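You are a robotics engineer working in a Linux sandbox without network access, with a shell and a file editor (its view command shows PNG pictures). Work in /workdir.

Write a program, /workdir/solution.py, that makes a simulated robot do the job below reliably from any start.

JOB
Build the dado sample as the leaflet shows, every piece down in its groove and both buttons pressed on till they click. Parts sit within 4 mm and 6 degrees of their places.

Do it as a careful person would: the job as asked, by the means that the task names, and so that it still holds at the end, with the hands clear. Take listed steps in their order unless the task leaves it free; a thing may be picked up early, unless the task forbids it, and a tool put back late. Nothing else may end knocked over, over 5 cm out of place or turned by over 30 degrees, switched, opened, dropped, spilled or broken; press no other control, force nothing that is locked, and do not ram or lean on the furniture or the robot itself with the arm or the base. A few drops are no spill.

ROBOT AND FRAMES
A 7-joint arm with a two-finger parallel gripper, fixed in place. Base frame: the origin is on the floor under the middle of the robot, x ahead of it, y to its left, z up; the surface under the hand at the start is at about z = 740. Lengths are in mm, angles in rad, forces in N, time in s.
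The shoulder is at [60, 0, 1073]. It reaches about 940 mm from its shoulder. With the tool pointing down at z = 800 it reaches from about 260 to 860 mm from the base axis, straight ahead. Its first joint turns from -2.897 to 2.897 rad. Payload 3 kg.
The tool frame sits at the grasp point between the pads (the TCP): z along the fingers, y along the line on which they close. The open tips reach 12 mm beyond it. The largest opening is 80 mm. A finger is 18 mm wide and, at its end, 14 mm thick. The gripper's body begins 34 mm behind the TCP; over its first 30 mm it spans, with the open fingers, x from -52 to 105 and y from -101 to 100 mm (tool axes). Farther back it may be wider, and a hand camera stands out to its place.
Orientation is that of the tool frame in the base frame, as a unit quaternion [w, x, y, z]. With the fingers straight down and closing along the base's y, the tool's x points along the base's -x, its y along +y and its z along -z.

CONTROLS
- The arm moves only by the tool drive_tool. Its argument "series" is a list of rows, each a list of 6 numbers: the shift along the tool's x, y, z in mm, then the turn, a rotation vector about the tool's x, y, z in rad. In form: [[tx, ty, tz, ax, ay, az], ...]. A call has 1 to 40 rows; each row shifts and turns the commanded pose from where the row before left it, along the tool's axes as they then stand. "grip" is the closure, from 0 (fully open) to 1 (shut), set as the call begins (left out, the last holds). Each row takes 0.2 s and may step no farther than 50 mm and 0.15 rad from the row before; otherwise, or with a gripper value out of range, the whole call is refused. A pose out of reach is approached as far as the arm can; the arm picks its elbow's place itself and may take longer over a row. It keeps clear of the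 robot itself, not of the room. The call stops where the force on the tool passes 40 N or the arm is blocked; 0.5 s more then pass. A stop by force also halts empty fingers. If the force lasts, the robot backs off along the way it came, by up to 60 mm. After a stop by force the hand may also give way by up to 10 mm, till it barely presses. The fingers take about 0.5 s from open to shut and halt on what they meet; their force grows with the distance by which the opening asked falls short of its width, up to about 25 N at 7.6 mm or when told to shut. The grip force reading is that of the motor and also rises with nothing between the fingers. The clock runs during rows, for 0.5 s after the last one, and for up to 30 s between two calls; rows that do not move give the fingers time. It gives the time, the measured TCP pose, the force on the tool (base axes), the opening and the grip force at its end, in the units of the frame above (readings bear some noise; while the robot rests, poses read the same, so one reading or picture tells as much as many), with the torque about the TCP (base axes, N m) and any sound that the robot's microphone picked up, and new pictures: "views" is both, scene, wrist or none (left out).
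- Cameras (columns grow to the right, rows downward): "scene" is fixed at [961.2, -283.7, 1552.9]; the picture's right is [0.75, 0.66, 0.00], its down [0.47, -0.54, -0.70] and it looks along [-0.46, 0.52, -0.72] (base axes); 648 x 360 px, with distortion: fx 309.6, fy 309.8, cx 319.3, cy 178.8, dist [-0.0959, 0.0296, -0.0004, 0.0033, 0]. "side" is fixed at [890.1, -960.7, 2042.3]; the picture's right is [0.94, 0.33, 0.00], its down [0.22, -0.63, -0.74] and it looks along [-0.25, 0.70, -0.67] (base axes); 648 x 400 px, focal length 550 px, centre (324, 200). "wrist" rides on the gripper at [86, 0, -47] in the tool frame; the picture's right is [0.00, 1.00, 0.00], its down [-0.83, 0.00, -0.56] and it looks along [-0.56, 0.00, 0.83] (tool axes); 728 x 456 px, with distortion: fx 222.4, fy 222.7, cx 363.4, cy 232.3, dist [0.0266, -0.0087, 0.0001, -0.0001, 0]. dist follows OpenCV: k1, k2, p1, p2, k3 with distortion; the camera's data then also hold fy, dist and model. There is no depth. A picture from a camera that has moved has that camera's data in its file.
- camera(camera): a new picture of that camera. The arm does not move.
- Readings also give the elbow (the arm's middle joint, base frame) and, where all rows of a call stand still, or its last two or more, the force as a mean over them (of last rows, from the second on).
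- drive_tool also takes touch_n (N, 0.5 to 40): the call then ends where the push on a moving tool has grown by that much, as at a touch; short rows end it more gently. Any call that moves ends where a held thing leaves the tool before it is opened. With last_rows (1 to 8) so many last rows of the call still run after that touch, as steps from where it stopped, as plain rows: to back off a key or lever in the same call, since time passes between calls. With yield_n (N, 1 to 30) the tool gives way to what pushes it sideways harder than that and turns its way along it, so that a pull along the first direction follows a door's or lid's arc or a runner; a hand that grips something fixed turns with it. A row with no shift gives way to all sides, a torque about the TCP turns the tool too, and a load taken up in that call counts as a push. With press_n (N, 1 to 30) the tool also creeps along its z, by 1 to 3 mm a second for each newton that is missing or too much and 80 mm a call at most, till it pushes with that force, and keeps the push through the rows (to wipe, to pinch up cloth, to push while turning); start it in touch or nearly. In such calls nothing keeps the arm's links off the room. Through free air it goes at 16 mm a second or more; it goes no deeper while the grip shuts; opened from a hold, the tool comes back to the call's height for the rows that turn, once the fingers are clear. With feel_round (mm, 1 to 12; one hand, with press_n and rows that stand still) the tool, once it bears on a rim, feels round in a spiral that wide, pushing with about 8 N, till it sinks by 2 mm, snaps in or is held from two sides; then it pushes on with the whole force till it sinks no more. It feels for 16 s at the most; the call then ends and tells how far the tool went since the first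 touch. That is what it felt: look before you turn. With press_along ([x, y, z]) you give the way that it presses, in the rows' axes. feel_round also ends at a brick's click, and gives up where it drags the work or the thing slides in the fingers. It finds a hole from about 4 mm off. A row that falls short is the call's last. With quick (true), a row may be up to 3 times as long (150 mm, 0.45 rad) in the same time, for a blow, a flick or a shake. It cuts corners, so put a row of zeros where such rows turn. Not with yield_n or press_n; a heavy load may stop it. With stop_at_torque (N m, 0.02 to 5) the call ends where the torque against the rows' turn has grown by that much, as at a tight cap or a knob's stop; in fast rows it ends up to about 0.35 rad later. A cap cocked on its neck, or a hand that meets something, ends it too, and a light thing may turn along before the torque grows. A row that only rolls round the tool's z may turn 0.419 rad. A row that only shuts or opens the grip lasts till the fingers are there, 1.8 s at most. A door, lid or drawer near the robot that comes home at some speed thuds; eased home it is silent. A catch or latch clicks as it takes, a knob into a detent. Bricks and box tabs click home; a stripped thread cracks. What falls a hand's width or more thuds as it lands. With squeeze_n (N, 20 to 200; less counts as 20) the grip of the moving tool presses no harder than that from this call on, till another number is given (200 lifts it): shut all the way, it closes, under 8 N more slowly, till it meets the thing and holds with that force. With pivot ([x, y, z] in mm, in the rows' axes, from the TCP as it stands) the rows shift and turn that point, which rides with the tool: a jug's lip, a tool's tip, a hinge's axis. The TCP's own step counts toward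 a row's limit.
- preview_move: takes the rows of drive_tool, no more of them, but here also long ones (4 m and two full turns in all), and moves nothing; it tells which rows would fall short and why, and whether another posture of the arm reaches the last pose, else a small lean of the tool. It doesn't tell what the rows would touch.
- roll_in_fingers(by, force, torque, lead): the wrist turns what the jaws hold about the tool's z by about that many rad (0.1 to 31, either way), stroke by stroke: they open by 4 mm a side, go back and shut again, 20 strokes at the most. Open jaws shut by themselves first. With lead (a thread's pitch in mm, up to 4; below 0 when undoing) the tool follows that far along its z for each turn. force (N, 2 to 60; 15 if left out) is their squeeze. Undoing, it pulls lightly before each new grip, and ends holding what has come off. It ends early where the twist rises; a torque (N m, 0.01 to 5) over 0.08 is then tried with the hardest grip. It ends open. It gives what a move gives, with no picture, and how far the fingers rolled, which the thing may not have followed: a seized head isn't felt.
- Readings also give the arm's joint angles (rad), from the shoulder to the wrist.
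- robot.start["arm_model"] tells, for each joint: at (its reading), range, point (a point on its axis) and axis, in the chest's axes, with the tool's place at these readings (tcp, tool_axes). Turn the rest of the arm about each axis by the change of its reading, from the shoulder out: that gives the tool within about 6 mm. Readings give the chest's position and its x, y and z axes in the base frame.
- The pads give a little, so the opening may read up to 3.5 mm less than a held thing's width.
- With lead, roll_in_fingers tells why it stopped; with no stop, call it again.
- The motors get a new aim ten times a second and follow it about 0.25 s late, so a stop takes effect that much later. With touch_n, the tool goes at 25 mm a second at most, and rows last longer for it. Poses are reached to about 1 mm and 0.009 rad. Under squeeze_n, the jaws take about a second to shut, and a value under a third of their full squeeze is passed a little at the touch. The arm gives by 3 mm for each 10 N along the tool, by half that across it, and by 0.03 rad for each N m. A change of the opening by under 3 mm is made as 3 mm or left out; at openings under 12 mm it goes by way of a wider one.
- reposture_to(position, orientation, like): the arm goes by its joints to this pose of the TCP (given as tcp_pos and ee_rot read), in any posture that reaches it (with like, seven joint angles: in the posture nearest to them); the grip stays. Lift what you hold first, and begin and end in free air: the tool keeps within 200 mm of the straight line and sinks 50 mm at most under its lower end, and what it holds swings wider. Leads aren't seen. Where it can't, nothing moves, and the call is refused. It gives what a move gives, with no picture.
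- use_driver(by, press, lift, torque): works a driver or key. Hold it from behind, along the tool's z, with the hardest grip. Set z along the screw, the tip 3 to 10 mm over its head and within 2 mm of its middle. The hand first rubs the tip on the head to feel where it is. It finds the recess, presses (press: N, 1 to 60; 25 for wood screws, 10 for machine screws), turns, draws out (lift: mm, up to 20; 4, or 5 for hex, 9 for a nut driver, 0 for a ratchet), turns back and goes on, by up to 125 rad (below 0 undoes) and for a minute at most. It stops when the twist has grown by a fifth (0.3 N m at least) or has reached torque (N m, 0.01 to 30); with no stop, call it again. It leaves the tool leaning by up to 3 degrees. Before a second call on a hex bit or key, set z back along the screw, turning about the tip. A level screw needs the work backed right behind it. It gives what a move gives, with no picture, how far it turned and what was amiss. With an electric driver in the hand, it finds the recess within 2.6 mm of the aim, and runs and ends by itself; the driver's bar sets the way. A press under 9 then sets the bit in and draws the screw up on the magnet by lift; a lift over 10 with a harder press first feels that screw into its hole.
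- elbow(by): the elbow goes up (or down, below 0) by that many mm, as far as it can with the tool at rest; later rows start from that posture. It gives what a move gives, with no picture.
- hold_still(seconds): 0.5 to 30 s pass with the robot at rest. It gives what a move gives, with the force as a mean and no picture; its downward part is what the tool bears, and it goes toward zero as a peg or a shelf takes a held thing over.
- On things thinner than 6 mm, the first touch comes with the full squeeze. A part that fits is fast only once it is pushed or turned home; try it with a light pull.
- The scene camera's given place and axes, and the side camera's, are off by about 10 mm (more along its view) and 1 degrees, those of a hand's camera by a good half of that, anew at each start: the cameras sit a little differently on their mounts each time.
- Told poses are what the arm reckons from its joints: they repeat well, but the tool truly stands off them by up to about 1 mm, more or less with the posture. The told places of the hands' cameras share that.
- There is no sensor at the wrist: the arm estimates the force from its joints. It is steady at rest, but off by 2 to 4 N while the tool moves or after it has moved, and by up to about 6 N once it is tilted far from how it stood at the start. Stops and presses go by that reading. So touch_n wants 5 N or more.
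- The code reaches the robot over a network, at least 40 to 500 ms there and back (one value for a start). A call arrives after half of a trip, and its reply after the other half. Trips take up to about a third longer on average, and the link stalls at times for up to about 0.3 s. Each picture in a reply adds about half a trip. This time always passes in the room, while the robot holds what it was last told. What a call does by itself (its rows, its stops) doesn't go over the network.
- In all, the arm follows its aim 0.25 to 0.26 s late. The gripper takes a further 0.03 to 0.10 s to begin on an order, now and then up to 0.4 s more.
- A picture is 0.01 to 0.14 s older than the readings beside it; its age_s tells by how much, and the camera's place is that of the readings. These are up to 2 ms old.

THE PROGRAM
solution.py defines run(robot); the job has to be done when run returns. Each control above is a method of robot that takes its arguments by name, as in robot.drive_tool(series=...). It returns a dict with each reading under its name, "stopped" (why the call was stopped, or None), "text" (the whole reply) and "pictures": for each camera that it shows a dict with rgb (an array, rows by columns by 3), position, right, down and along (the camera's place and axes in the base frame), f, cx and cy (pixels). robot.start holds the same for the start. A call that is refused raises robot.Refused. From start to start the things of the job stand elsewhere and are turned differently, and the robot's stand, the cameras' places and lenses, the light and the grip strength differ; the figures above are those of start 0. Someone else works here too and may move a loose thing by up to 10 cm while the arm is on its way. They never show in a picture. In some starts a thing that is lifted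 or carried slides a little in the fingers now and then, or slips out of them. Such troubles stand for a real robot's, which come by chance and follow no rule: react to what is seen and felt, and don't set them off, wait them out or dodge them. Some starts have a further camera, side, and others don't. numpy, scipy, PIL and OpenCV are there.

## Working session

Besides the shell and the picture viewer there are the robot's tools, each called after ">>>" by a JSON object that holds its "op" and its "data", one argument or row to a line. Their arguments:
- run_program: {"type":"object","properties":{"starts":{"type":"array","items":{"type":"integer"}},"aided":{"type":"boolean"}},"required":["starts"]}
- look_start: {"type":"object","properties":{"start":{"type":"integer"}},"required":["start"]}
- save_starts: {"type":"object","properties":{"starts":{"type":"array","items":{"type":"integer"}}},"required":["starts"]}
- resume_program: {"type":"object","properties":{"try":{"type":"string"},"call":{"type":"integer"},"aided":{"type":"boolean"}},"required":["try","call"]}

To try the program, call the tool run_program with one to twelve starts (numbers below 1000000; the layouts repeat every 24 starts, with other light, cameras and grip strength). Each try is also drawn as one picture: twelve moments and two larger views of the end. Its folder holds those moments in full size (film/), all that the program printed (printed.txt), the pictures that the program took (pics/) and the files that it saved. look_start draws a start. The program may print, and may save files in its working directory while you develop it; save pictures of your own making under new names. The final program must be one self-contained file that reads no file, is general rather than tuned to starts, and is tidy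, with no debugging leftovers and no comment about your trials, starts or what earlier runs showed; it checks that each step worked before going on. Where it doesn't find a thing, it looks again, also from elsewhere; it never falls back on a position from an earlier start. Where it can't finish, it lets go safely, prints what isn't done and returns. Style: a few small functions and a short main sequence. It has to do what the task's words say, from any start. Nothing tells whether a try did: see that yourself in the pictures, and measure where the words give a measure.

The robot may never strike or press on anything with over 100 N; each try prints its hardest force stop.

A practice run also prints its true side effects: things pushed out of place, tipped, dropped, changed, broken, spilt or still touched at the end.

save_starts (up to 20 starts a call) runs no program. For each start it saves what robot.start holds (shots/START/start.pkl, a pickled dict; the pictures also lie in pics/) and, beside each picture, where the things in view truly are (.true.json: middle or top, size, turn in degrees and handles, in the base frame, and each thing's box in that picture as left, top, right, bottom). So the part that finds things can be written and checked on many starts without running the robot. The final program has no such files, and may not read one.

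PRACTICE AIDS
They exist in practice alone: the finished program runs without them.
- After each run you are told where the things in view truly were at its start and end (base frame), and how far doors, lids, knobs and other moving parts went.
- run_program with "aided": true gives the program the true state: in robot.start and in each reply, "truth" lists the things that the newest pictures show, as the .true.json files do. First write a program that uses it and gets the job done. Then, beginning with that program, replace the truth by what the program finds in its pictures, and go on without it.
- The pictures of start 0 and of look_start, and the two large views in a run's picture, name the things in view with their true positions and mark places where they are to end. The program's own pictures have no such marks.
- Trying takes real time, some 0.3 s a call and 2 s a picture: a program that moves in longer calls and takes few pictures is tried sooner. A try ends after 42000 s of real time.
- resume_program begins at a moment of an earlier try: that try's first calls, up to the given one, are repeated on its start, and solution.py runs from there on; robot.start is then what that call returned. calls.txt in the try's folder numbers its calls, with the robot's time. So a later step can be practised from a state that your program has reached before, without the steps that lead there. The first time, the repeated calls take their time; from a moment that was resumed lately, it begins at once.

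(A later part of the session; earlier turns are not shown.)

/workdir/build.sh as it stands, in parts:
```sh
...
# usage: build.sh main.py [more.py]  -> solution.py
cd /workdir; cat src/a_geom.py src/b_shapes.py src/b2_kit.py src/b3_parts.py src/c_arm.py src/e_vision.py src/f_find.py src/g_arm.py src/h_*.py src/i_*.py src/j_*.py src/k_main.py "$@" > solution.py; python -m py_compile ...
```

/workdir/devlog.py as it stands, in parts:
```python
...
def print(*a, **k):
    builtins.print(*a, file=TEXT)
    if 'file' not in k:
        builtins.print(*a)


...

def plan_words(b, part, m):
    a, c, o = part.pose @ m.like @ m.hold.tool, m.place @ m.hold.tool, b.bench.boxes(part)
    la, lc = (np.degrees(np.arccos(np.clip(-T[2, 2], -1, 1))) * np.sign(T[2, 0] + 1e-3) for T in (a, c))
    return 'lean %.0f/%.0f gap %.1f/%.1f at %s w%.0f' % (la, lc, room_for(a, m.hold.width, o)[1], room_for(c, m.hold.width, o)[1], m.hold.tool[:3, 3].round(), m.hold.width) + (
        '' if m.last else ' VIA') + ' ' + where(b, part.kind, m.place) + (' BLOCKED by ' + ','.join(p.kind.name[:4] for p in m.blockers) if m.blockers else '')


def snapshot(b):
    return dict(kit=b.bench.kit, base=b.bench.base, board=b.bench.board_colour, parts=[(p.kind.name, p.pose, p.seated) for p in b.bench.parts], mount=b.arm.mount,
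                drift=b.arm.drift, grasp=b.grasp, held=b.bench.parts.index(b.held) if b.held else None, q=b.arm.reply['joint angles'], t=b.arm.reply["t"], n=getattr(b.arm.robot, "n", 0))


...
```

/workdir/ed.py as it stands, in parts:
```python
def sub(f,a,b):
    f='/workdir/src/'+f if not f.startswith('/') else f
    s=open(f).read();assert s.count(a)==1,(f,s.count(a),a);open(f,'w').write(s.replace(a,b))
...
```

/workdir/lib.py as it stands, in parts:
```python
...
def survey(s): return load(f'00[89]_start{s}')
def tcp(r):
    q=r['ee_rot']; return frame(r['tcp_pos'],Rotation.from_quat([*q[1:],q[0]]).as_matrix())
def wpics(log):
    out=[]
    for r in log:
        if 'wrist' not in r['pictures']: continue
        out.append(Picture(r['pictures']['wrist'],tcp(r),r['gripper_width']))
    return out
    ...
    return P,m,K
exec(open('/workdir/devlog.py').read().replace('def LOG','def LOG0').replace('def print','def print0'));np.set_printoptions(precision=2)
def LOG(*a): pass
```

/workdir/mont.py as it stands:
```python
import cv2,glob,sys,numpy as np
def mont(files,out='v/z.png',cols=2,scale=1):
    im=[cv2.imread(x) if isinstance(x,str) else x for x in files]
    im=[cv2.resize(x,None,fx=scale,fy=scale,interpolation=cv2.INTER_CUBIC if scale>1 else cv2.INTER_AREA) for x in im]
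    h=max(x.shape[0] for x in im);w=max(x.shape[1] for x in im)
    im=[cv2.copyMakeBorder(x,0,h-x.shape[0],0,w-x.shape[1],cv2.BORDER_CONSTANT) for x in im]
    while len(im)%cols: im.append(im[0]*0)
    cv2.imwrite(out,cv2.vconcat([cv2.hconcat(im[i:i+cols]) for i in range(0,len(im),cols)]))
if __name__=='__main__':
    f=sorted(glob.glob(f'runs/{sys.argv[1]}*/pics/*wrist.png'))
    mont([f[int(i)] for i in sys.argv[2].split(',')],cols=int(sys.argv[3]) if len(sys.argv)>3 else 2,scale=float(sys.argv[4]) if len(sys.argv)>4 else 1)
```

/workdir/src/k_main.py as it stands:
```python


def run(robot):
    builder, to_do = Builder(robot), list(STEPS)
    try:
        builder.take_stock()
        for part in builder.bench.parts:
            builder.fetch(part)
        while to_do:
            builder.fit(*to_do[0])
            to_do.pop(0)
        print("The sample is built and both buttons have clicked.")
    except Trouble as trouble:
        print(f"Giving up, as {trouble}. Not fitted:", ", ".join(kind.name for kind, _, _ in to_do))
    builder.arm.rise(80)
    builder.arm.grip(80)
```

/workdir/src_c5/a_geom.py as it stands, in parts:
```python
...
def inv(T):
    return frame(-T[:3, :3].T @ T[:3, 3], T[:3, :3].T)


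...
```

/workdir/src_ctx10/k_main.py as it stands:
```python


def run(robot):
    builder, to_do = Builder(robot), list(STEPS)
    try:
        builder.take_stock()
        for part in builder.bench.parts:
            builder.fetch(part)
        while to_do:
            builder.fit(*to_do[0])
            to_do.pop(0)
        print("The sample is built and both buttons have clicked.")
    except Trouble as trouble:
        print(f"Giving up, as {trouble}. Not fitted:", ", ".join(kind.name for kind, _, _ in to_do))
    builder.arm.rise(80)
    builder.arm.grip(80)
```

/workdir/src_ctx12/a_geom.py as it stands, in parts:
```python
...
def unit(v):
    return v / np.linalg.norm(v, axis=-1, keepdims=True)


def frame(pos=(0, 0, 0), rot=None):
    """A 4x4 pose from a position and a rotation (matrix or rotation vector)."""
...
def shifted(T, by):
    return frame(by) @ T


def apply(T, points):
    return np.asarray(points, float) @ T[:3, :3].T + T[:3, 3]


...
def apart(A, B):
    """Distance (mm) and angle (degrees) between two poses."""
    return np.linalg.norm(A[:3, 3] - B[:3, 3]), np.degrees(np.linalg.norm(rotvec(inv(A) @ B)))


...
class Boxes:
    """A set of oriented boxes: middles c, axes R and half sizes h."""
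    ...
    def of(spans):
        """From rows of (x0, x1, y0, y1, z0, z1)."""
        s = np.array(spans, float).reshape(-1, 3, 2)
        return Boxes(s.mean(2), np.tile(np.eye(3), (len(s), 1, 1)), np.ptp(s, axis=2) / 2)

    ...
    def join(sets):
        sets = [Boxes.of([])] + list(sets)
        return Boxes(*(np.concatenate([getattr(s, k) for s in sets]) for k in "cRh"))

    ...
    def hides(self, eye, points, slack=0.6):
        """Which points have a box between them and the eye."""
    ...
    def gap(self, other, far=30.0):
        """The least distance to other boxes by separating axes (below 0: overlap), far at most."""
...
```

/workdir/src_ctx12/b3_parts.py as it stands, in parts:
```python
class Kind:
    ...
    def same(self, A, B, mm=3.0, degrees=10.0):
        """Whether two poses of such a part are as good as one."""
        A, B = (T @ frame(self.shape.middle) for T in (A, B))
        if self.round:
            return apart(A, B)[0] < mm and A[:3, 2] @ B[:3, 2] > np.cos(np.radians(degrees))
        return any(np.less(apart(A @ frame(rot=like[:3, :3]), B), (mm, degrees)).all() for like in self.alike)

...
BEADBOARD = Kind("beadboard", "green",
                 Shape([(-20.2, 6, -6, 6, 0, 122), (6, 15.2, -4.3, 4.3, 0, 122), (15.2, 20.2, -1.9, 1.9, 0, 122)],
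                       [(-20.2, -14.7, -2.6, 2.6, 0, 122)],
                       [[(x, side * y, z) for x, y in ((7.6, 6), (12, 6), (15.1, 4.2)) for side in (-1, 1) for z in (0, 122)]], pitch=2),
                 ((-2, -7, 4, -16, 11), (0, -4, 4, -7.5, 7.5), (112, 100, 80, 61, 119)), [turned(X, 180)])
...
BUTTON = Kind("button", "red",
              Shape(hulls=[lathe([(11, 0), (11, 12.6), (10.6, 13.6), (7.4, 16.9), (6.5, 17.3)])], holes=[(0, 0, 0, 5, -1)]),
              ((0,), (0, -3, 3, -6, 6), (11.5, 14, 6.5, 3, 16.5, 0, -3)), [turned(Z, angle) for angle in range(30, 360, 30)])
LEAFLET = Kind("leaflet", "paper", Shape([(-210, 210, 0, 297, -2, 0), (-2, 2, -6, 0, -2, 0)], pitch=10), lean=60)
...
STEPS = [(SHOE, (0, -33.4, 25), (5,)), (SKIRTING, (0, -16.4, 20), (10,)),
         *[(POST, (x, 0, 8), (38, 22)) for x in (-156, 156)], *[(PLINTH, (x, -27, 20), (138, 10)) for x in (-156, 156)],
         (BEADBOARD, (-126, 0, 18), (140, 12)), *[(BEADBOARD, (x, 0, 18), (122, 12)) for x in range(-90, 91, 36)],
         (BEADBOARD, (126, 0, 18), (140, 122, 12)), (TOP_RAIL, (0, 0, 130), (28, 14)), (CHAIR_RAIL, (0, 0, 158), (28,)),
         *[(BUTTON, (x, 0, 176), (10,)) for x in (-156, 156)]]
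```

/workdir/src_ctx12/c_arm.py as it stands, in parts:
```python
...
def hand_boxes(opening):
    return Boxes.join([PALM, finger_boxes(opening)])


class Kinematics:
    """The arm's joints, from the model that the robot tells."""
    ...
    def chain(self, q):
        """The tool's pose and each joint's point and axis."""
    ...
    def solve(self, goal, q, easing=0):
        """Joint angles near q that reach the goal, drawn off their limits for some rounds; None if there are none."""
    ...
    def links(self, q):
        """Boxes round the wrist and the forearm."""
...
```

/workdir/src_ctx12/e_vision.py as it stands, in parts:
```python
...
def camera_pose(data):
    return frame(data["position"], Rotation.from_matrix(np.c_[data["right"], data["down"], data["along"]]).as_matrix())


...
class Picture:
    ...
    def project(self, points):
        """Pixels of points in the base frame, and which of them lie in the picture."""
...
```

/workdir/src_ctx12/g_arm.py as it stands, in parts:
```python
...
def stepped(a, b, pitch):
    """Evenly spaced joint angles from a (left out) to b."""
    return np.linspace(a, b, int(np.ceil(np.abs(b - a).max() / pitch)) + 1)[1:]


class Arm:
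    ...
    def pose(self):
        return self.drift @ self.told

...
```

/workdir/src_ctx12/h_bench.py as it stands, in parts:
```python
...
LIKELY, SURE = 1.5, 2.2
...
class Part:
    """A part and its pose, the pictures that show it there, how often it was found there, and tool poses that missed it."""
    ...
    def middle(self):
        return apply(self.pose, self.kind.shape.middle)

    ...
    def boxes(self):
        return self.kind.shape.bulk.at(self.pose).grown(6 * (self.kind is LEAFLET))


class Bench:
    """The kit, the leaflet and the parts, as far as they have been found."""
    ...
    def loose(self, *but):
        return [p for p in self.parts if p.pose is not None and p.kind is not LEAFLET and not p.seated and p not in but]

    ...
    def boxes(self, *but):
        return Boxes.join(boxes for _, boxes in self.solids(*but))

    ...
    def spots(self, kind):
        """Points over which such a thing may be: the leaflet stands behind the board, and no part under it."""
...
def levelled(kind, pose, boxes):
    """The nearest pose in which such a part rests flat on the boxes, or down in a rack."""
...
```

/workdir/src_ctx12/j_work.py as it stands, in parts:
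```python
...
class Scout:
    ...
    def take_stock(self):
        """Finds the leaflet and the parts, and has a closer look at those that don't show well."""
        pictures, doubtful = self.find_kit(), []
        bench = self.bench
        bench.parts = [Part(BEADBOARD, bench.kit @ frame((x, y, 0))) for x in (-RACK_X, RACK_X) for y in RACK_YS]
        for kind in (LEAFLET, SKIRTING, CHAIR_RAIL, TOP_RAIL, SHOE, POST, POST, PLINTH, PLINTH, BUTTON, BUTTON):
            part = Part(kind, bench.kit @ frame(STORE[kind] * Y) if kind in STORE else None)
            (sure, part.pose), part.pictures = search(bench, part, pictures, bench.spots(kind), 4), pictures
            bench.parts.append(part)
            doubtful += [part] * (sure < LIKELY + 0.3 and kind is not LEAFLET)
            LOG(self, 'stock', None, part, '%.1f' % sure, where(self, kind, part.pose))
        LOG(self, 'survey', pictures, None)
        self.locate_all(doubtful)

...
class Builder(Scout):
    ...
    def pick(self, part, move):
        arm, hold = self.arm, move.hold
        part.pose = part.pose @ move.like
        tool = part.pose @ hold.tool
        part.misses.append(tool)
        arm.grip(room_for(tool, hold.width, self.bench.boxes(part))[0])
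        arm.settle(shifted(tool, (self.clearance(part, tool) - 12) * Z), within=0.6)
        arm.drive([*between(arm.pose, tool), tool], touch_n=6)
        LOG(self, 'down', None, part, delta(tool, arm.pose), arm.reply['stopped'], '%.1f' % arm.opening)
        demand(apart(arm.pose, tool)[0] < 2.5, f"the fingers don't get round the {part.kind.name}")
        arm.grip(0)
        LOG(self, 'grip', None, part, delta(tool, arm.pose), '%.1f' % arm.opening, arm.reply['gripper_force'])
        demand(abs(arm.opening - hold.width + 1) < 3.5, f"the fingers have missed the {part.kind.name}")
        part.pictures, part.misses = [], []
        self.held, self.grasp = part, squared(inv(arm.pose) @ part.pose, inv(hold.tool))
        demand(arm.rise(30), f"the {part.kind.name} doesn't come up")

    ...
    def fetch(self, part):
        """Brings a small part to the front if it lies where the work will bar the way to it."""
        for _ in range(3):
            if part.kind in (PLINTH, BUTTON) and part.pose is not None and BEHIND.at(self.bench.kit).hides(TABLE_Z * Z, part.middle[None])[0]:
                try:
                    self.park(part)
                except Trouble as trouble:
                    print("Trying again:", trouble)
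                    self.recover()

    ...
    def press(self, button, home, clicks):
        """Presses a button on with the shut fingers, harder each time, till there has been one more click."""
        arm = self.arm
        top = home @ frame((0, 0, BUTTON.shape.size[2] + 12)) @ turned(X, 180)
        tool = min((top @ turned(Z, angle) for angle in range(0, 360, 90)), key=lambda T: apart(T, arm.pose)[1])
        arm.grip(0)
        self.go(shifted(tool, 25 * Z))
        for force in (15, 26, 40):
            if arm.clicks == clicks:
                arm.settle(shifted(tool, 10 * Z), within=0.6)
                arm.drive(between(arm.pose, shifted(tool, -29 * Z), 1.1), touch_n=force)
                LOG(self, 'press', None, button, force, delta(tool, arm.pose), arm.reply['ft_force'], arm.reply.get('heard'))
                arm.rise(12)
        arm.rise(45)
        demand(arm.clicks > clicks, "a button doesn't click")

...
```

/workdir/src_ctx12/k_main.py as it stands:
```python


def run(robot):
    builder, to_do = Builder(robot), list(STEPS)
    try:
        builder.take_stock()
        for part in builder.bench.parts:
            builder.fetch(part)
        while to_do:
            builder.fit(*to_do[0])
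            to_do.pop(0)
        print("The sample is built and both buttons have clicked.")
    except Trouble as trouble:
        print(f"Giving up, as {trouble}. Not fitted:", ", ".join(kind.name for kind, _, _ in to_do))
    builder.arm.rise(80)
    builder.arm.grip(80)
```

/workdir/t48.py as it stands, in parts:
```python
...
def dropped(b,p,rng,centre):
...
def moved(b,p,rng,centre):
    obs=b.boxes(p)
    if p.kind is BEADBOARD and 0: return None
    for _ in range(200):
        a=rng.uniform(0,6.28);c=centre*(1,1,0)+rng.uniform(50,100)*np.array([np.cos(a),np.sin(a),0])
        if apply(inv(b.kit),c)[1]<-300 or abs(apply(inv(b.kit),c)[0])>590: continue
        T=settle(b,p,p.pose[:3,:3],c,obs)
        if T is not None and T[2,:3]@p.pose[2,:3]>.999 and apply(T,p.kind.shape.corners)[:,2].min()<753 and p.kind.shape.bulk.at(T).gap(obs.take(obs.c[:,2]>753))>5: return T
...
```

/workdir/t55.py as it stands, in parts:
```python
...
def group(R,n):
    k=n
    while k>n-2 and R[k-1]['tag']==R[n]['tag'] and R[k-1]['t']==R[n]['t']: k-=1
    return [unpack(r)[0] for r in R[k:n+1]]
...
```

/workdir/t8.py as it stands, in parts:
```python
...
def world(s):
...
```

```bash
cd /workdir
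python - <<'EOF'
from ed import *
sub('j_work.py','''            doubtful += [part] * (sure < LIKELY + 0.3 and kind is not LEAFLET)
''','''            if sure < LIKELY + 0.3 and kind is not LEAFLET:
                doubtful.append(part)
''')
EOF
cat src/c_arm.py | sed -n 1,96p; sed -n 1,45p src/e_vision.py; cat t7.py | head -20; cat t48.py
```

```text
# ---------------------------------------------------------------- the arm

HEAD, WRIST_OFFSET = 207.0, 88.0  # the sixth joint lies this far behind and beside the TCP
ROBOT_FOOT = Boxes.of([(-150, 200, -150, 150, 0, 1250)])
PALM = Boxes.of([(-21, 21, -102, 102, -46, -34), (-26, 26, -104, 104, -62, -46), (-32, 32, -104, 104, -105, -62),
                 (-52, -30, -18, 18, -84, -41), (70, 108, -18, 18, -80, -38), (20, 90, -8, 8, -108, -58),
                 (-45, 45, -45, 45, -165, -100), (-33, 33, -100, 0, -145, -100)])
OPEN_TIPS = Shape(hulls=[list(itertools.product((8.98, 9), (49.2 * side, 54.15 * side), (-5.7, 9.3))) for side in (-1, 1)],
                  pitch=2)


def finger_boxes(opening):
    rows = []
    for side in (-1, 1):
        for half, inner, outer, z0, z1 in ((9, 0, 14.5, -6, 12), (10, 1, 21, -13, -6), (10.5, 3, 27, -36, -13)):
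            rows.append((-half, half, side * (opening / 2 + inner), side * (opening / 2 + outer), z0, z1))
    return Boxes.of(rows)


@functools.lru_cache
def hand_boxes(opening):
    return Boxes.join([PALM, finger_boxes(opening)])


class Kinematics:
    """The arm's joints, from the model that the robot tells."""

    def __init__(self, start):
        model = start["arm_model"]
        chest = frame(start["chest position"], np.array(start["chest axes"]).T)
        self.at = np.array(model["at"])
        self.low, self.high = np.array(model["range"]).T
        self.points = apply(chest, model["point"])
        self.axes = unit(np.array(model["axis"]) @ chest[:3, :3].T)
        self.tool = chest @ frame(model["tcp"], Rotation.from_matrix(np.array(model["tool_axes"]).T).as_matrix())

    def chain(self, q):
        """The tool's pose and each joint's point and axis."""
        T, points, axes = np.eye(4), [], []
        for p, a, angle in zip(self.points, self.axes, q - self.at):
            points.append(T[:3, :3] @ p + T[:3, 3])
            axes.append(T[:3, :3] @ a)
            step = frame(rot=a * angle)
            step[:3, 3] = p - step[:3, :3] @ p
            T = T @ step
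        return T @ self.tool, np.array(points), np.array(axes)

    def margin(self, q):
        return min((q - self.low).min(), (self.high - q).min())

    def solve(self, goal, q, easing=0):
        """Joint angles near q that reach the goal, drawn off their limits for some rounds; None if there are none."""
        q = np.array(q, float)
        for k in range(easing + 20):
            T, points, axes = self.chain(q)
            miss = np.r_[(goal[:3, 3] - T[:3, 3]) / 300, cv2.Rodrigues(goal[:3, :3] @ T[:3, :3].T)[0][:, 0]]
            if np.abs(miss).max() < 2e-3 and k >= easing:
                return q
            J = np.r_[np.cross(axes, T[:3, 3] - points).T / 300, axes.T]
            back = J.T @ inv(J @ J.T + 1e-3 * np.eye(6))
            ease = np.maximum(self.low + 0.35 - q, 0) - np.maximum(q - self.high + 0.35, 0)
            ease[2] -= 0.2 * q[2]
            step = back @ miss + (ease - back @ J @ ease) * (k < easing)
            q = np.clip(q + step / max(1, np.abs(step).max() / 0.5), self.low, self.high)
        return None

    def within_reach(self, tools):
        """Whether the stretched arm, 717 mm from shoulder to wrist, would get to these tool poses."""
        head = tools[..., :3, 3] - HEAD * tools[..., :3, 2] - self.points[1]
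        along = (head * tools[..., :3, 2]).sum(-1)
        return np.hypot(np.sqrt((head ** 2).sum(-1) - along ** 2) - WRIST_OFFSET, along) < 717

    def posture(self, goal):
        """Joint angles, with the elbow up, for a tool pose; None if it is out of reach."""
        wrist = apply(goal, -HEAD * Z) - self.points[1]
        q = np.array([np.arctan2(wrist[1], wrist[0]), 0.3, 0, 1.9, 0, 0.8, 0])
        twist = (inv(self.chain(q)[0]) @ goal)[:3, :3]
        roll = np.arctan2(twist[1, 0] - twist[0, 1], twist[0, 0] + twist[1, 1])
        middle = (self.low[6] + self.high[6]) / 2
        q[6] = np.clip((roll - middle + np.pi) % (2 * np.pi) - np.pi + middle, self.low[6], self.high[6])
        return self.solve(goal, q, 10) if self.within_reach(goal) else None

    def strain(self, q):
        """How awkward a posture is, with the elbow swung out or a joint near its end; infinite if it won't do."""
        return np.inf if q is None or self.margin(q) < 0.08 else abs(q[2]) + 8 * max(0, 0.25 - self.margin(q))

    def links(self, q):
        """Boxes round the wrist and the forearm."""
        T, points, axes = self.chain(q)
        head, forearm = apply(T, -HEAD * Z), unit(np.cross(axes[5], axes[4]))
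        wrist_axes = np.c_[np.cross(axes[5], axes[6]), axes[5], axes[6]]
        return Boxes(np.array([head, points[5], points[5] - 130 * axes[4]]),
                     np.array([wrist_axes, wrist_axes, np.c_[forearm, axes[4], axes[5]]]),
                     np.array([(48, 65, 58), (52, 95, 55), (58, 170, 105)], float))


# ---------------------------------------------------------------- seeing

def camera_pose(data):
    return frame(data["position"], Rotation.from_matrix(np.c_[data["right"], data["down"], data["along"]]).as_matrix())


def sample(image, px):
    """The image's values at these pixels."""
    flat = px.reshape(-1, 2).astype(np.float32)
    padded = np.resize(flat, (len(flat) // 1024 * 1024 + 1024, 2)).reshape(-1, 1024, 2)
    values = cv2.remap(image, padded, None, cv2.INTER_LINEAR, borderMode=cv2.BORDER_REPLICATE)
    return values.reshape(-1, *image.shape[2:])[:len(flat)].reshape(px.shape[:-1] + image.shape[2:])


class Picture:
    """A picture from the hand, the poses of its camera and of the tool, and the boxes of the hand that block its view."""

    def __init__(self, data, tool, opening):
        self.pose, self.tool = camera_pose(data), tool
        self.blockers = Boxes.join([finger_boxes(opening).grown(1.5), PALM.take([0])]).at(tool)
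        self.focal = np.array([data["f"], data.get("fy", data["f"])])
        self.centre = np.array([data["cx"], data["cy"]], float)
        self.dist = np.array(data.get("dist", np.zeros(5)), float)
        self.rgb = np.ascontiguousarray(data["rgb"])
        self.size = np.array(self.rgb.shape[1::-1])
        self.smooth = cv2.GaussianBlur(self.rgb.astype(np.float32), (0, 0), 0.6)

    def move(self, motion):
        self.pose, self.tool, self.blockers = motion @ self.pose, motion @ self.tool, self.blockers.at(motion)

    def project(self, points):
        """Pixels of points in the base frame, and which of them lie in the picture."""
        to_camera = inv(self.pose).astype(points.dtype)
        x, y, z = to_camera[:3, :3] @ points.reshape(-1, 3).T + to_camera[:3, 3:]
        x, y = x / np.maximum(z, 1), y / np.maximum(z, 1)
        r2 = np.minimum(x * x + y * y, 4)
        k1, k2, p1, p2, k3 = self.dist.tolist()
        stretch = 1 + r2 * (k1 + r2 * (k2 + r2 * k3)) + 2 * (p1 * y + p2 * x)
        (fx, fy), (cx, cy), (width, height) = self.focal.tolist(), self.centre.tolist(), self.size.tolist()
        u, v = (x * stretch + p2 * r2) * fx + cx, (y * stretch + p1 * r2) * fy + cy
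        seen = (z > 1) & (r2 < 2.9) & (u > 4) & (v > 4) & (u < width - 5) & (v < height - 5)
        return np.stack([u, v], 1).reshape(*points.shape[:-1], 2), seen.reshape(points.shape[:-1])

from lib import *
NAME={POST:'fluted post',PLINTH:'plinth block',SHOE:'shoe moulding',TOP_RAIL:'grooved top rail',CHAIR_RAIL:'chair rail',SKIRTING:'skirting board',BUTTON:'x',LEAFLET:'x'}
def setup(s):
    P,m,K=calibrated(s)
    b=Bench(K,P)
    b.parts=[Part(BEADBOARD,K@frame((x,y,0))) for x in(-265,265) for y in RACK_YS]
    return P,K,b
STORE={SKIRTING:(0,-92,0),SHOE:(0,-136,0),TOP_RAIL:(0,-184,0),CHAIR_RAIL:(0,-238.5,0)}
if __name__=='__main__':
  for s in map(int,sys.argv[1:]):
    P,K,b=setup(s);t0=time.time();TR=pickle.load(open(f'cache/true{s}.pkl','rb'))
    print('==',s,end=' ')
    for k in (LEAFLET,SKIRTING,CHAIR_RAIL,TOP_RAIL,SHOE,POST,POST,PLINTH,PLINTH,BUTTON,BUTTON):
        pass
        spots=b.spots(k)
        p=Part(k,K@frame(STORE[k]) if k in STORE else None);sc,p.pose=search(b,p,P,spots,5);b.parts.append(p)
        e=min([np.linalg.norm(p.middle-t['centre']) for t in truth(s) if t['name']==NAME[k]],default=-1)
        same=any(k.same(p.pose,T,6,12) for n,T in TR if n==k.name)
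        print(k.name[:2],'' if same or k is LEAFLET else '~' if 0<=e<8 else apply(inv(K),p.middle).round()[:2],'%.1f'%sc,'' if abs(p.pose[2,2])>.999 and k is not BUTTON or p.pose[2,2]>.999 or k is LEAFLET else 'T%.0f'%np.degrees(np.arccos(p.pose[2,2])),end='|')
    print(round(time.time()-t0),flush=True)
# random drops / moves: can the planner get the part home?
from t46 import *
from scipy.optimize import linprog
def settle(b,p,R,c,obs,need=-1.5):
    sh=p.kind.shape
    pts=(np.array(list(itertools.product(*[np.linspace(-.5,.5,int(s/4)+2)*s for s in sh.size]))))@R.T
    pts=pts[pts[:,2]<pts[:,2].min()+.1];h=ground(obs,pts+c)
    if h.max()>790: return None
    r=linprog([1,0,0],A_ub=-np.c_[np.ones(len(h)),pts[:,:2]],b_ub=-h,bounds=[(None,None),(-.6,.6),(-.6,.6)])
    n=unit(np.r_[-r.x[1:],1]);tilt=frame(rot=np.cross(Z,n))[:3,:3]
    T=frame(c+Z*r.x[0]-n*pts[0,2],tilt@R)@frame(-sh.middle)
    if n[2]>.87 and sh.bulk.at(T).gap(obs)>need: return T
def dropped(b,p,rng,centre):
    obs=b.boxes(p)
    for _ in range(200):
        faces=p.kind.faces
        if p.kind in (BEADBOARD,POST,PLINTH): faces=[f for f in faces if abs(f[2,1])>.9 or p.kind is POST and abs(f[2,0])>.9]
        yaw=bearing_of(p.pose[:3,0])+rng.normal(0,8) if p.kind.long else rng.uniform(0,360)
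        R=turned(Z,yaw)[:3,:3]@faces[rng.integers(len(faces))]
        c=centre*(1,1,0)+rng.normal(0,15 if p.kind.long else 45,3)*(1,1,0)
        if apply(inv(b.kit),c)[1]<-300: continue
        T=settle(b,p,R,c,obs)
        if T is not None: return T
def moved(b,p,rng,centre):
    obs=b.boxes(p)
    if p.kind is BEADBOARD and 0: return None
    for _ in range(200):
        a=rng.uniform(0,6.28);c=centre*(1,1,0)+rng.uniform(50,100)*np.array([np.cos(a),np.sin(a),0])
        if apply(inv(b.kit),c)[1]<-300 or abs(apply(inv(b.kit),c)[0])>590: continue
        T=settle(b,p,p.pose[:3,:3],c,obs)
        if T is not None and T[2,:3]@p.pose[2,:3]>.999 and apply(T,p.kind.shape.corners)[:,2].min()<753 and p.kind.shape.bulk.at(T).gap(obs.take(obs.c[:,2]>753))>5: return T
if __name__=='__main__':
  for seed in (range(int(sys.argv[1]),int(sys.argv[2])) if len(sys.argv)==3 else map(int,sys.argv[1].split(','))):
    rng=np.random.default_rng(seed);s=int(rng.integers(24));n=int(rng.choice([0,1,2,3,4,4,5,5,6,8,10,12,13,14,15,16,17]))
    try: K,b,J=stage(s,n)
    except ValueError: continue
    kind,g,mouths=STEPS[n];goal=K@frame(g)
    p=min((p for p in b.loose() if p.kind is kind),key=lambda p:np.linalg.norm(p.middle-goal[:3,3]),default=None)
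    if p is None: continue
    how=moved if seed%3==0 else dropped
    T=how(b,p,rng,p.middle)
    if T is None: continue
    p.pose=kind.unrolled(T);D=Dry(b,J);t0=time.time();desc='%s %s %s up %s r %.0f'%(how.__name__[:2],kind.name[:5],apply(inv(K),p.middle).round(),T[2,:3].round(1),np.linalg.norm((p.middle-J.points[1])[:2]))
    try:
        if kind is BUTTON: D.stand_up(p)
        D.bring(p,[(goal@l,0) for l in kind.alike],mouths)
    except Trouble as e: D.out.append(str(e))
    print(seed,'s%d n%d'%(s,n),desc,'|'.join(D.out),round(time.time()-t0),flush=True)
```

```bash
cd /workdir && cat > fake.py <<'EOF'
# offline smoke test: the real control code on an ideal arm with oracle vision.  python fake.py DROP_RATE seed ...
import lib,t8,t48,traceback
from lib import *
G=lib.__dict__;exec(open('src/k_main.py').read(),G)
class Refused(Exception): pass
class Fake:
    Refused=Refused
    def __init__(s,layout,rng,rate):
        _,s.K,s.w=t8.world(layout);s.rng,s.rate,s.events=rng,rate,[]
        if sum(p.kind is BUTTON for p in s.w.parts)<2: s.w.parts.append(Part(BUTTON,s.K@frame((-480,-200,-12))))
        st=survey(layout)[0];s.J=Kinematics(st);s.q=np.array(st['joint angles']);s.T=s.J.chain(s.q)[0];s.cam=inv(tcp(st))@camera_pose(st['pictures']['wrist'])
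        s.data,s.open,s.held,s.n,s.hit,s.moves=st['pictures']['wrist'],80,None,0,set(),int(rng.random()<3*rate);s.start={**st,**s.camera('wrist')}
    def reply(s,stopped=None,**k):
        s.n+=1;x,y,z,w=Rotation.from_matrix(s.T[:3,:3]).as_quat()
        return {'tcp_pos':s.T[:3,3].copy(),'ee_rot':[w,x,y,z],'gripper_width':s.open,'gripper_force':0,'ft_force':[0,0,0],'joint angles':s.q.copy(),'stopped':stopped,'t':s.n,**k}
    def camera(s,camera):
        C=s.T@s.cam;return s.reply(pictures={'wrist':{**s.data,'position':C[:3,3],'right':C[:3,0],'down':C[:3,1],'along':C[:3,2]}})
    def put(s,q,T):
        s.q,s.T=q,T
        if s.held: s.held.pose=T@s.g
    def touching(s):
        hand=Boxes.join([hand_boxes(round(s.open)).at(s.T),s.J.links(s.q)])
        if hand.gap(s.w.boxes(s.held),1)<-2.6: return [p for p in s.w.parts if p is not s.held and hand.gap(p.boxes,1)<-2.6] or ['fixed']
        return []
    def slips(s):
        if not s.held or s.rng.random()>s.rate/2: return
        p=s.held;T=t48.dropped(s.w,p,s.rng,p.middle)
        if T is None: return
        p.pose,s.held,s.open=T,None,0;s.events.append('DROP %s %s up %s'%(p.kind.name[:5],apply(inv(s.K),p.middle).round(),T[2,:3].round(1)));return 'the held thing left the tool'
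    def reposture_to(s,position,orientation,like):
        w,x,y,z=orientation;T=frame(position,Rotation.from_quat([x,y,z,w]).as_matrix())
        for q in stepped(s.q,np.array(like),.1):
            s.put(q,s.J.chain(q)[0])
            for p in s.touching(): s.note(p,'in travel')
        s.put(np.array(like),T)
        if s.moves and not s.held and s.rng.random()<.03:
            p=min((p for p in s.w.loose() if p.kind is not BEADBOARD and p.middle[2]<860),key=lambda p:np.linalg.norm(p.middle-T[:3,3]),default=None)
            new=p and t48.moved(s.w,p,s.rng,p.middle)
            if new is not None: s.moves=0;p.pose=new;s.events.append('MOVE %s %s'%(p.kind.name[:5],apply(inv(s.K),p.middle).round()))
        return s.reply(s.slips())
    def note(s,p,how):
        if (p,how) not in s.hit: s.hit.add((p,how));s.events.append('HIT %s %s'%(p if p=='fixed' else p.kind.name[:5],how))
    def drive_tool(s,series,grip=None,touch_n=None,press_n=None,press_along=None):
        assert 1<=len(series)<=40 and all(np.linalg.norm(r[:3])<=50 and np.linalg.norm(r[3:])<=.15 for r in series)
        if grip is not None:
            want=80*(1-grip)
            if s.held and want>s.open:
                p,s.held=s.held,None;at=apply(inv(s.K),p.pose[:3,3])
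                p.seated=any(k is p.kind and np.linalg.norm((at-f)[:2])<4 and abs(at[2]-f[2])<9 for k,f,_ in STEPS) or p.kind is BEADBOARD and abs(at[1])<4 and abs(at[0])<130
                if p.seated: p.pose=min((s.K@frame(f)@l for k,f,_ in STEPS if k is p.kind for l in k.alike),key=lambda T:sum(apart(T,p.pose)))
                elif p.kind is not BUTTON: p.pose=levelled(p.kind,p.pose,s.w.boxes(p))
            if not s.held:
                s.open=want
                for p in s.w.parts:
                    if want==0 and p.boxes.gap(Boxes.of([(-9,9,-2,2,-6,10)]).at(s.T))<0:
                        s.held,s.g,p.seated=p,inv(s.T)@p.pose,False;s.open=p.kind.shape.size[np.abs(s.g[1,:3]).argmax()]-1
        T0=s.T
        for row in series:
            T=s.T@frame(row[:3],np.array(row[3:]));q=s.J.solve(T,s.q)
            if q is None: s.events.append('SHORT');return s.reply()
            old=s.q,s.T;s.put(q,T)
            if touch_n and s.held and row[2]!=0 and T[2,3]<old[1][2,3]:
                at=apply(inv(s.K),s.held.pose[:3,3]);seat=[f[2] for k,f,_ in STEPS if k is s.held.kind and np.linalg.norm((at-f)[:2])<5]
                if (at[2]<seat[0] if seat else s.held.boxes.gap(s.w.boxes(s.held),1)<-1): s.put(*old);return s.reply('touch')
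            if touch_n==12 or press_n: continue
            hits=s.touching()
            if touch_n and touch_n>=15 and hits: s.put(*old);return s.reply('touch',heard='snap')
            if touch_n and hits: s.put(*old);return s.reply('touch')
            for p in hits: s.note(p,'in rows')
        if touch_n==12 or press_n:
            hand=hand_boxes(round(s.open)).at(T0);p=min(s.w.loose(),key=lambda p:hand.gap(p.boxes));d=(s.T-T0)[:3,3]*(1,1,0)
            p.pose=levelled(p.kind,shifted(p.pose,d-max(0,hand.gap(p.boxes))*unit(d)),s.w.boxes(p));s.events.append('shove '+p.kind.name[:5])
        return s.reply()
def play(seed,rate):
    rng=np.random.default_rng(seed);F=Fake(seed%24,rng,rate);W=F.w;t0=time.time()
    def visible(t,pics):
        pts=np.r_[t.middle[None],.8*apply(t.pose,t.kind.shape.corners)[::max(1,len(t.kind.shape.corners)//8)]+.2*t.middle]
        return any((p.project(pts)[1]&~Boxes.join([W.boxes(t),p.blockers]).hides(p.pose[:3,3],pts)).mean()>.3 for p in pics)
    def free(bench,part):
        return [t for t in W.parts if t.kind is part.kind and not any(o is not part and o.kind is t.kind and o.pose is not None and np.linalg.norm(o.middle-t.middle)<8 for o in bench.parts)]
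    def near(kind,pose,mm):
        t=min((t for t in W.parts if t.kind is kind),key=lambda t:np.linalg.norm(t.middle-apply(pose,kind.shape.middle)))
        return min((t.pose@l for l in kind.alike),key=lambda T:apart(T,pose)[1]) if kind.same(t.pose,pose,mm,12) else None
    def search(bench,part,pictures,spots,rounds):
        c=[t for t in free(bench,part) if (t.kind is LEAFLET or visible(t,pictures)) and (len(spots) and np.linalg.norm((spots-t.middle)[:,:2],axis=1).min()<15 or part.pose is not None and np.linalg.norm(part.middle-t.middle)<20)]
        if not c: return np.float64(.8),frame(spots[0]) if len(spots) else part.pose
        t=min(c,key=lambda t:0 if part.pose is None else np.linalg.norm(t.middle-part.middle))
        return np.float64(1.7 if rng.random()<.03 else 2.5),t.pose.copy()
    def fitted(bench,part,pose,pictures,reaches):
        T=near(part.kind,pose,10);return (np.float64(.1),pose) if T is None else (np.float64(.6),T)
    def shown(shape,pose,pictures,hiders):
        return np.float64(.05 if near(next(k for k in t8.KINDS.values() if k.shape is shape),pose,3) is None else .6)
    def LOG(b,tag,pic,part,*words):
        if os.environ.get('V') and tag not in('held','peck','down','grip','after','hover','stock'): print(tag,part and part.kind.name,*words)
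    G.update(search=search,fitted=fitted,shown=shown,judged=lambda b,p,pose,c:(lambda m,T:(4*m,T))(*fitted(b,p,pose,0,0)),Clues=lambda *a:None,align=lambda *a:np.eye(4),LOG=LOG,
             in_hand=lambda b,p,pic,sl:(np.float64(.5),near(p.kind,p.pose,10) if near(p.kind,p.pose,10) is not None else p.pose),spot_board=lambda p:(F.K,1),calibrate=lambda p,k:(np.eye(4),F.K,.5),
             register=lambda *a:(.5,np.eye(4),np.eye(4)),print=lambda *a:F.events.append(' '.join(map(str,a)).replace('Trying again: ','~')))
    exec(open('devlog.py').read().split('def plan_words')[1].split('def snapshot')[0].join(['def plan_words','']),G);Bench.note=''
    try: G['run'](F)
    except Exception: F.events.append('CRASH '+traceback.format_exc()[-700:])
    print('==',seed,'seated',sum(p.seated for p in W.parts),'calls',F.n,'%.0fs'%(time.time()-t0),'|'.join(F.events).replace('The sample is built and both buttons have clicked.','OK').replace('~the held thing left the tool','~'),flush=True)
if __name__=='__main__':
    for a in sys.argv[2:]: play(int(a),float(sys.argv[1]))
EOF
export OMP_NUM_THREADS=1; timeout 500 python fake.py 0 0 > o1.txt 2>&1 & timeout 500 python fake.py 0.1 4 > o2.txt 2>&1; wait; cat o1.txt o2.txt | cut -c1-1500
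```

```text
== 0 seated 18 calls 730 34s OK
== 4 seated 18 calls 832 34s DROP beadb [ 139. -131.   24.] up [-0.5  0.9  0.1]|~|OK|SHORT
```

```bash
cd /workdir; export OMP_NUM_THREADS=1; timeout 570 python fake.py 0.15 $(seq 24 35) > o1.txt 2>&1 & timeout 570 python fake.py 0.15 $(seq 36 47) > o2.txt 2>&1; wait; cat o1.txt o2.txt | sed 's/  */ /g' | cut -c1-700
```

```text
== 24 seated 14 calls 751 41s MOVE butto [ 403. -248. 9.]|DROP top r [ 5. 30. 44.] up [-0. -0. -1.]|~|~there is no way to take the top rail|~there is no way to take the top rail|~there is no way to take the top rail|~there is no way to take the top rail|~there is no way to take the top rail|Giving up, as the top rail can't be fitted. Not fitted: top rail, chair rail, button, button
== 25 seated 18 calls 919 37s MOVE skirt [ 21. -160. 24.]|shove shoe |shove top r|HIT skirt in rows|shove top r|shove skirt|shove chair|OK
== 26 seated 18 calls 1048 59s DROP plint [-47. -86. 8.] up [ 0. -1. 0.]|~|shove plint|DROP top r [ 427. -298. 3.] up [ 0. 0. -1.]|~|DROP plint [ 11. -165. 8.] up [-0. 1. 0.]|~|DROP top r [ 173. -160. 23.] up [ 0.1 -0.1 1. ]|~|OK
== 27 seated 11 calls 1251 54s DROP post [-184. 10. 48.] up [ 1. 0. -0.]|~|DROP post [-147. 34. 45.] up [-0. -1. 0.]|~|SHORT|~there is no way for the arm|DROP post [ 44. -81. 36.] up [-0.3 0.9 0. ]|HIT skirt in rows|DROP beadb [ -41. -121. 6.] up [-0. -1. 0.]|~|DROP plint [-283. -73. 26.] up [ 0. -1. 0.]|~|DROP beadb [73. 76. 21.] up [ 0.1 0.9 -0.4]|~|DROP beadb [87. 89. 18.] up [ 0.1 -0.9 0.3]|~|~there is no way to take the beadboard|~there is no way to take the beadboard|~there is no way to take the beadboard|~there is no way to take the beadboard|~there is no way to take the beadboard|Giving up, as the beadboard can't be fitted. Not fitted: beadboard, beadboard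, beadboard, top rail, chair
== 28 seated 18 calls 1205 48s DROP skirt [22. 15. 36.] up [-0. 1. -0.]|~|DROP skirt [ 3. 10. 36.] up [-0. 1. -0.]|~|shove skirt|DROP plint [ 160. -120. 8.] up [-0. 1. 0.]|~|DROP beadb [ 2. -106. 21.] up [0.2 1. 0.2]|~|DROP beadb [ -7. -188. 34.] up [-0. 1. 0.]|~|OK|SHORT
== 29 seated 3 calls 315 17s MOVE post [-327. -144. 89.]|DROP post [169. 57. 38.] up [-0.3 -0.9 -0.3]|~|~there is no way to take the post|~there is no way to take the post|~there is no way to take the post|~there is no way to take the post|~there is no way to take the post|Giving up, as the post can't be fitted. Not fitted: post, plinth block, plinth block, beadboard, beadboard, beadboard, beadboard, beadboard, beadboard, beadboard, beadboard, top rail, chair rail, button, button
== 30 seated 12 calls 829 45s DROP plint [ 138. -198. 8.] up [-0. 1. 0.]|~|MOVE plint [ 172. -135. 8.]|DROP beadb [-228. 36. 25.] up [-0. -1. -0.3]|~|~there is no way to take the beadboard|~there is no way to take the beadboard|~there is no way to take the beadboard|~there is no way to take the beadboard|~there is no way to take the beadboard|Giving up, as the beadboard can't be fitted. Not fitted: beadboard, beadboard, top rail, chair rail, button, button
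== 31 seated 18 calls 1316 50s DROP post [188. 21. 48.] up [ 1. -0. 0.1]|~|DROP beadb [ -27. -101. 6.] up [-0. 1. 0.]|~|DROP plint [ 306. -293. 3.] up [ 0. -1. -0.2]|~|shove beadb|DROP beadb [ 66. -84. 14.] up [0. 1. 0.1]|~|shove beadb|DROP beadb [ -45. -184. 17.] up [0.1 1. 0.2]|~|DROP top r [263. 0. 35.] up [-0.1 -0. -1. ]|~|DROP top r [ 259. -171. 32.] up [-0. 0. 1.]|~|OK
== 32 seated 11 calls 1023 50s MOVE post [ 326. -164. 89.]|DROP plint [ 216. -102. 26.] up [0. 1. 0.]|~|DROP beadb [-19. -79. 24.] up [0.5 0.9 0.1]|~|DROP top r [-391. 11. 35.] up [-0.2 -0. 1. ]|~|DROP beadb [ -88. -139. 6.] up [ 0. -1. 0.]|~|DROP beadb [-317. -84. 23.] up [0. 1. 0.]|~|~there is no way for the arm|DROP beadb [ -45. -147. 6.] up [0. 1. 0.]|~there is no way to look at the beadboard|~there is no way to look at the beadboard|~there is no way to look at the beadboard|~there is no way to look at the beadboard|~there is no way to look at the beadboard|Giving up, as the beadboard can't be fitted. Not fitted: beadboard, beadboard, beadboard, top rail, chair rail, button, button|SHORT
== 33 seated 4 calls 649 50s MOVE skirt [ 24. -158. 24.]|shove shoe |shove top r|HIT skirt in rows|shove top r|shove skirt|SHORT|SHORT|SHORT|SHORT|SHORT|SHORT|SHORT|SHORT|SHORT|SHORT|SHORT|SHORT|SHORT|~the fingers don't get round the plinth block|SHORT|~the fingers don't get round the plinth block|~the plinth block doesn't get down to its rest|SHORT|~there is no way for the arm|SHORT|~there is no way for the arm|SHORT|~there is no way for the arm|Giving up, as the plinth block can't be fitted. Not fitted: plinth block, plinth block, beadboard, beadboard, beadboard, beadboard, beadboard, beadboard, beadboard, beadboard, top rail, chair rail, button, button
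== 34 seated 18 calls 1823 108s MOVE butto [-206. -202. 9.]|DROP plint [-483. -144. 10.] up [-0.2 0.9 -0.3]|~|DROP post [-201. 13. 43.] up [-0.9 0.4 0.1]|~|~the fingers don't get round the post|DROP plint [ 160. -113. 8.] up [ 0. 1. -0.]|~|DROP plint [ 394. -196. 8.] up [0. 1. 0.]|~|DROP plint [303. -78. 23.] up [-0.3 0.9 0.3]|~|DROP plint [64. 32. 38.] up [0. 1. 0.]|~|SHORT|SHORT|SHORT|SHORT|SHORT|SHORT|SHORT|SHORT|DROP beadb [ 37. -116. 6.] up [ 0. 1. -0.]|~|DROP chair [ -26. -130. 32.] up [-0.1 -1. 0. ]|~|DROP butto [ 253. -150. 29.] up [ 1. -0. 0.]|~|OK
== 36 seated 7 calls 561 30s MOVE top r [ -73. -189. 14.]|DROP beadb [-93. 68. 33.] up [-0.1 1. -0.1]|~|~there is no way to take the beadboard|~there is no way to take the beadboard|~there is no way to take the beadboard|~there is no way to take the beadboard|~there is no way to take the beadboard|Giving up, as the beadboard can't be fitted. Not fitted: beadboard, beadboard, beadboard, beadboard, beadboard, beadboard, beadboard, top rail, chair rail, button, button
== 37 seated 6 calls 902 30s DROP post [-157. 11. 45.] up [-0. 1. -0.]|~|DROP post [ -62. -136. 44.] up [-0. 1. -0.]|~|DROP post [ -37. -113. 29.] up [-0.2 1. -0.1]|~|DROP post [-469. -33. 19.] up [ 1. -0. 0.1]|~|DROP beadb [-374. -127. 15.] up [0. 1. 0.2]|~|DROP beadb [-168. 79. 2.] up [0.3 1. 0. ]|~|~there is no way to take the beadboard|~there is no way to take the beadboard|~there is no way to take the beadboard|~there is no way to take the beadboard|~there is no way to take the beadboard|Giving up, as the beadboard can't be fitted. Not fitted: beadboard, beadboard, beadboard, beadboard, beadboard, beadboard, beadboard, beadboard, top rail, chair rail, button, button
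== 38 seated 18 calls 912 34s DROP beadb [-282. -5. 26.] up [ 0. -1. 0.]|~|DROP beadb [-191. -170. 16.] up [ 0.1 -1. -0.1]|~|OK
== 39 seated 4 calls 449 19s SHORT|~the fingers don't get round the plinth block|SHORT|~there is no way for the arm|SHORT|~there is no way for the arm|SHORT|~there is no way for the arm|SHORT|~there is no way for the arm|SHORT|~there is no way for the arm|Giving up, as the plinth block can't be fitted. Not fitted: plinth block, plinth block, beadboard, beadboard, beadboard, beadboard, beadboard, beadboard, beadboard, beadboard, top rail, chair rail, button, button
== 40 seated 18 calls 899 36s DROP skirt [-14. -1. 54.] up [0. 0. 1.]|~|DROP plint [247. -59. 26.] up [-0. -1. -0.]|~|OK
== 41 seated 18 calls 1203 39s DROP shoe [-13. -31. 37.] up [-0. -1. 0.]|~|DROP beadb [-109. -107. 22.] up [0. 1. 0.3]|~|DROP beadb [-151. -164. 29.] up [-0.1 0.9 0.3]|~|DROP beadb [-103. -125. 13.] up [ 0.3 -0.9 0. ]|~|shove beadb|OK
== 42 seated 13 calls 737 33s DROP beadb [89. 92. 17.] up [ 0.2 -0.9 -0.3]|~|~there is no way to take the beadboard|~there is no way to take the beadboard|~there is no way to take the beadboard|~there is no way to take the beadboard|~there is no way to take the beadboard|Giving up, as the beadboard can't be fitted. Not fitted: beadboard, top rail, chair rail, button, button
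== 43 seated 4 calls 473 12s DROP plint [102. -16. 38.] up [ 0. -1. -0.]|~|DROP butto [ 68. -230. 11.] up [ 0. -1. 0.]|~|DROP post [-371. -126. 26.] up [1. 0. 0.1]|~|~there is no way to take the plinth block|~there is no way to look at the plinth block|~there is no way to look at the plinth block|~there is no way to look at the plinth block|~there is no way to look at the plinth block|~there is no way to look at the plinth block|Giving up, as the plinth block can't be fitted. Not fitted: plinth block, plinth block, beadboard, beadboard, beadboard, beadboard, beadboard, beadboard, beadboard, beadboard, top rail, chair rail, button, button
== 44 seated 1 calls 394 12s MOVE skirt [ 35. -161. 24.]|shove shoe |shove top r|HIT skirt in rows|shove skirt|~the fingers don't get round the skirting board|~the fingers don't get round the skirting board|~the fingers don't get round the skirting board|~the fingers don't get round the skirting board|~the fingers don't get round the skirting board|~the fingers don't get round the skirting board|Giving up, as the skirting board can't be fitted. Not fitted: skirting board, post, post, plinth block, plinth block, beadboard, beadboard, beadboard, beadboard, beadboard, beadboard, beadboard, beadboard, top rail, chair rail, button, button
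== 45 seated 18 calls 911 48s DROP post [-122. -120. 23.] up [ 0.4 -0.9 0. ]|~|DROP plint [ 10. -178. 36.] up [-0. 1. 0.]|~|OK
== 46 seated 4 calls 498 23s DROP skirt [-6. 4. 36.] up [ 0. 1. -0.]|~|shove skirt|SHORT|~there is no way for the arm|SHORT|~there is no way for the arm|SHORT|~there is no way for the arm|SHORT|~there is no way for the arm|SHORT|~there is no way for the arm|SHORT|~there is no way for the arm|Giving up, as the plinth block can't be fitted. Not fitted: plinth block, plinth block, beadboard, beadboard, beadboard, beadboard, beadboard, beadboard, beadboard, beadboard, top rail, chair rail, button, button
== 47 seated 18 calls 969 46s DROP post [257. 44. 32.] up [-0. 1. -0.2]|~|DROP post [-414. -89. 28.] up [ 0.9 -0.3 -0.2]|~|DROP beadb [ 106. -195. 34.] up [ 0. 1. -0.]|~|OK
```

```bash
cd /workdir && cat > t71.py <<'EOF'
import re,glob,numpy as np,sys
for f in sorted(sum((glob.glob(f'runs/{a}_*/calls.log') for a in sys.argv[1:]),[])):
    L=[l for l in open(f).read().split('\n') if ' q ' in l];g=None;n=0;out=[]
    for k,l in enumerate(L):
        at=np.array(eval(re.search(r'at (\[.*?\])',l).group(1)));w=float(re.search(r' w (\S+)',l).group(1));t=float(l.split()[1])
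        if "'grip': 1.0" in l and w>3: g=(at,t,k);n+=1
        elif "'grip'" in l: g=None
        elif g and ('left the' in l or w<3):
            out.append('p%d:%s+%d dz%.0f dxy%.0f %.0fs'%(n,l.split()[2][:3],k-g[2],at[2]-g[0][2],np.linalg.norm((at-g[0])[:2]),t-g[1]));g=None
    print(f[5:-10],'picks',n,' | '.join(out))
EOF
python t71.py 024 025 029 030 | grep -v 'picks [0-9]* $'
```

```text
025_start12 picks 12 p12:dri+2 dz136 dxy0 3s
025_start15 picks 10 p9:dri+1 dz30 dxy1 2s
025_start16 picks 4 p4:dri+2 dz167 dxy0 3s
025_start7 picks 11 p1:dri+1 dz30 dxy0 1s | p6:dri+1 dz31 dxy1 1s
029_start1 picks 8 p7:dri+2 dz209 dxy1 4s | p8:dri+6 dz59 dxy302 11s
030_start1 picks 23 p15:dri+1 dz31 dxy0 2s
030_start11 picks 33 p4:rep+3 dz146 dxy200 5s | p9:dri+1 dz30 dxy0 1s
030_start12 picks 14 p10:dri+1 dz30 dxy0 1s | p13:dri+2 dz98 dxy0 2s
030_start15 picks 20 p7:dri+2 dz209 dxy0 3s | p9:rep+3 dz147 dxy265 5s
030_start16 picks 29 p3:dri+1 dz30 dxy1 1s | p5:dri+5 dz65 dxy841 12s | p10:dri+1 dz30 dxy0 2s | p11:dri+5 dz25 dxy670 11s | p16:dri+1 dz30 dxy0 1s
030_start20 picks 25 p12:dri+1 dz30 dxy0 1s | p20:dri+1 dz30 dxy0 1s
030_start7 picks 24 p17:dri+1 dz30 dxy0 1s | p19:dri+1 dz30 dxy1 1s
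```

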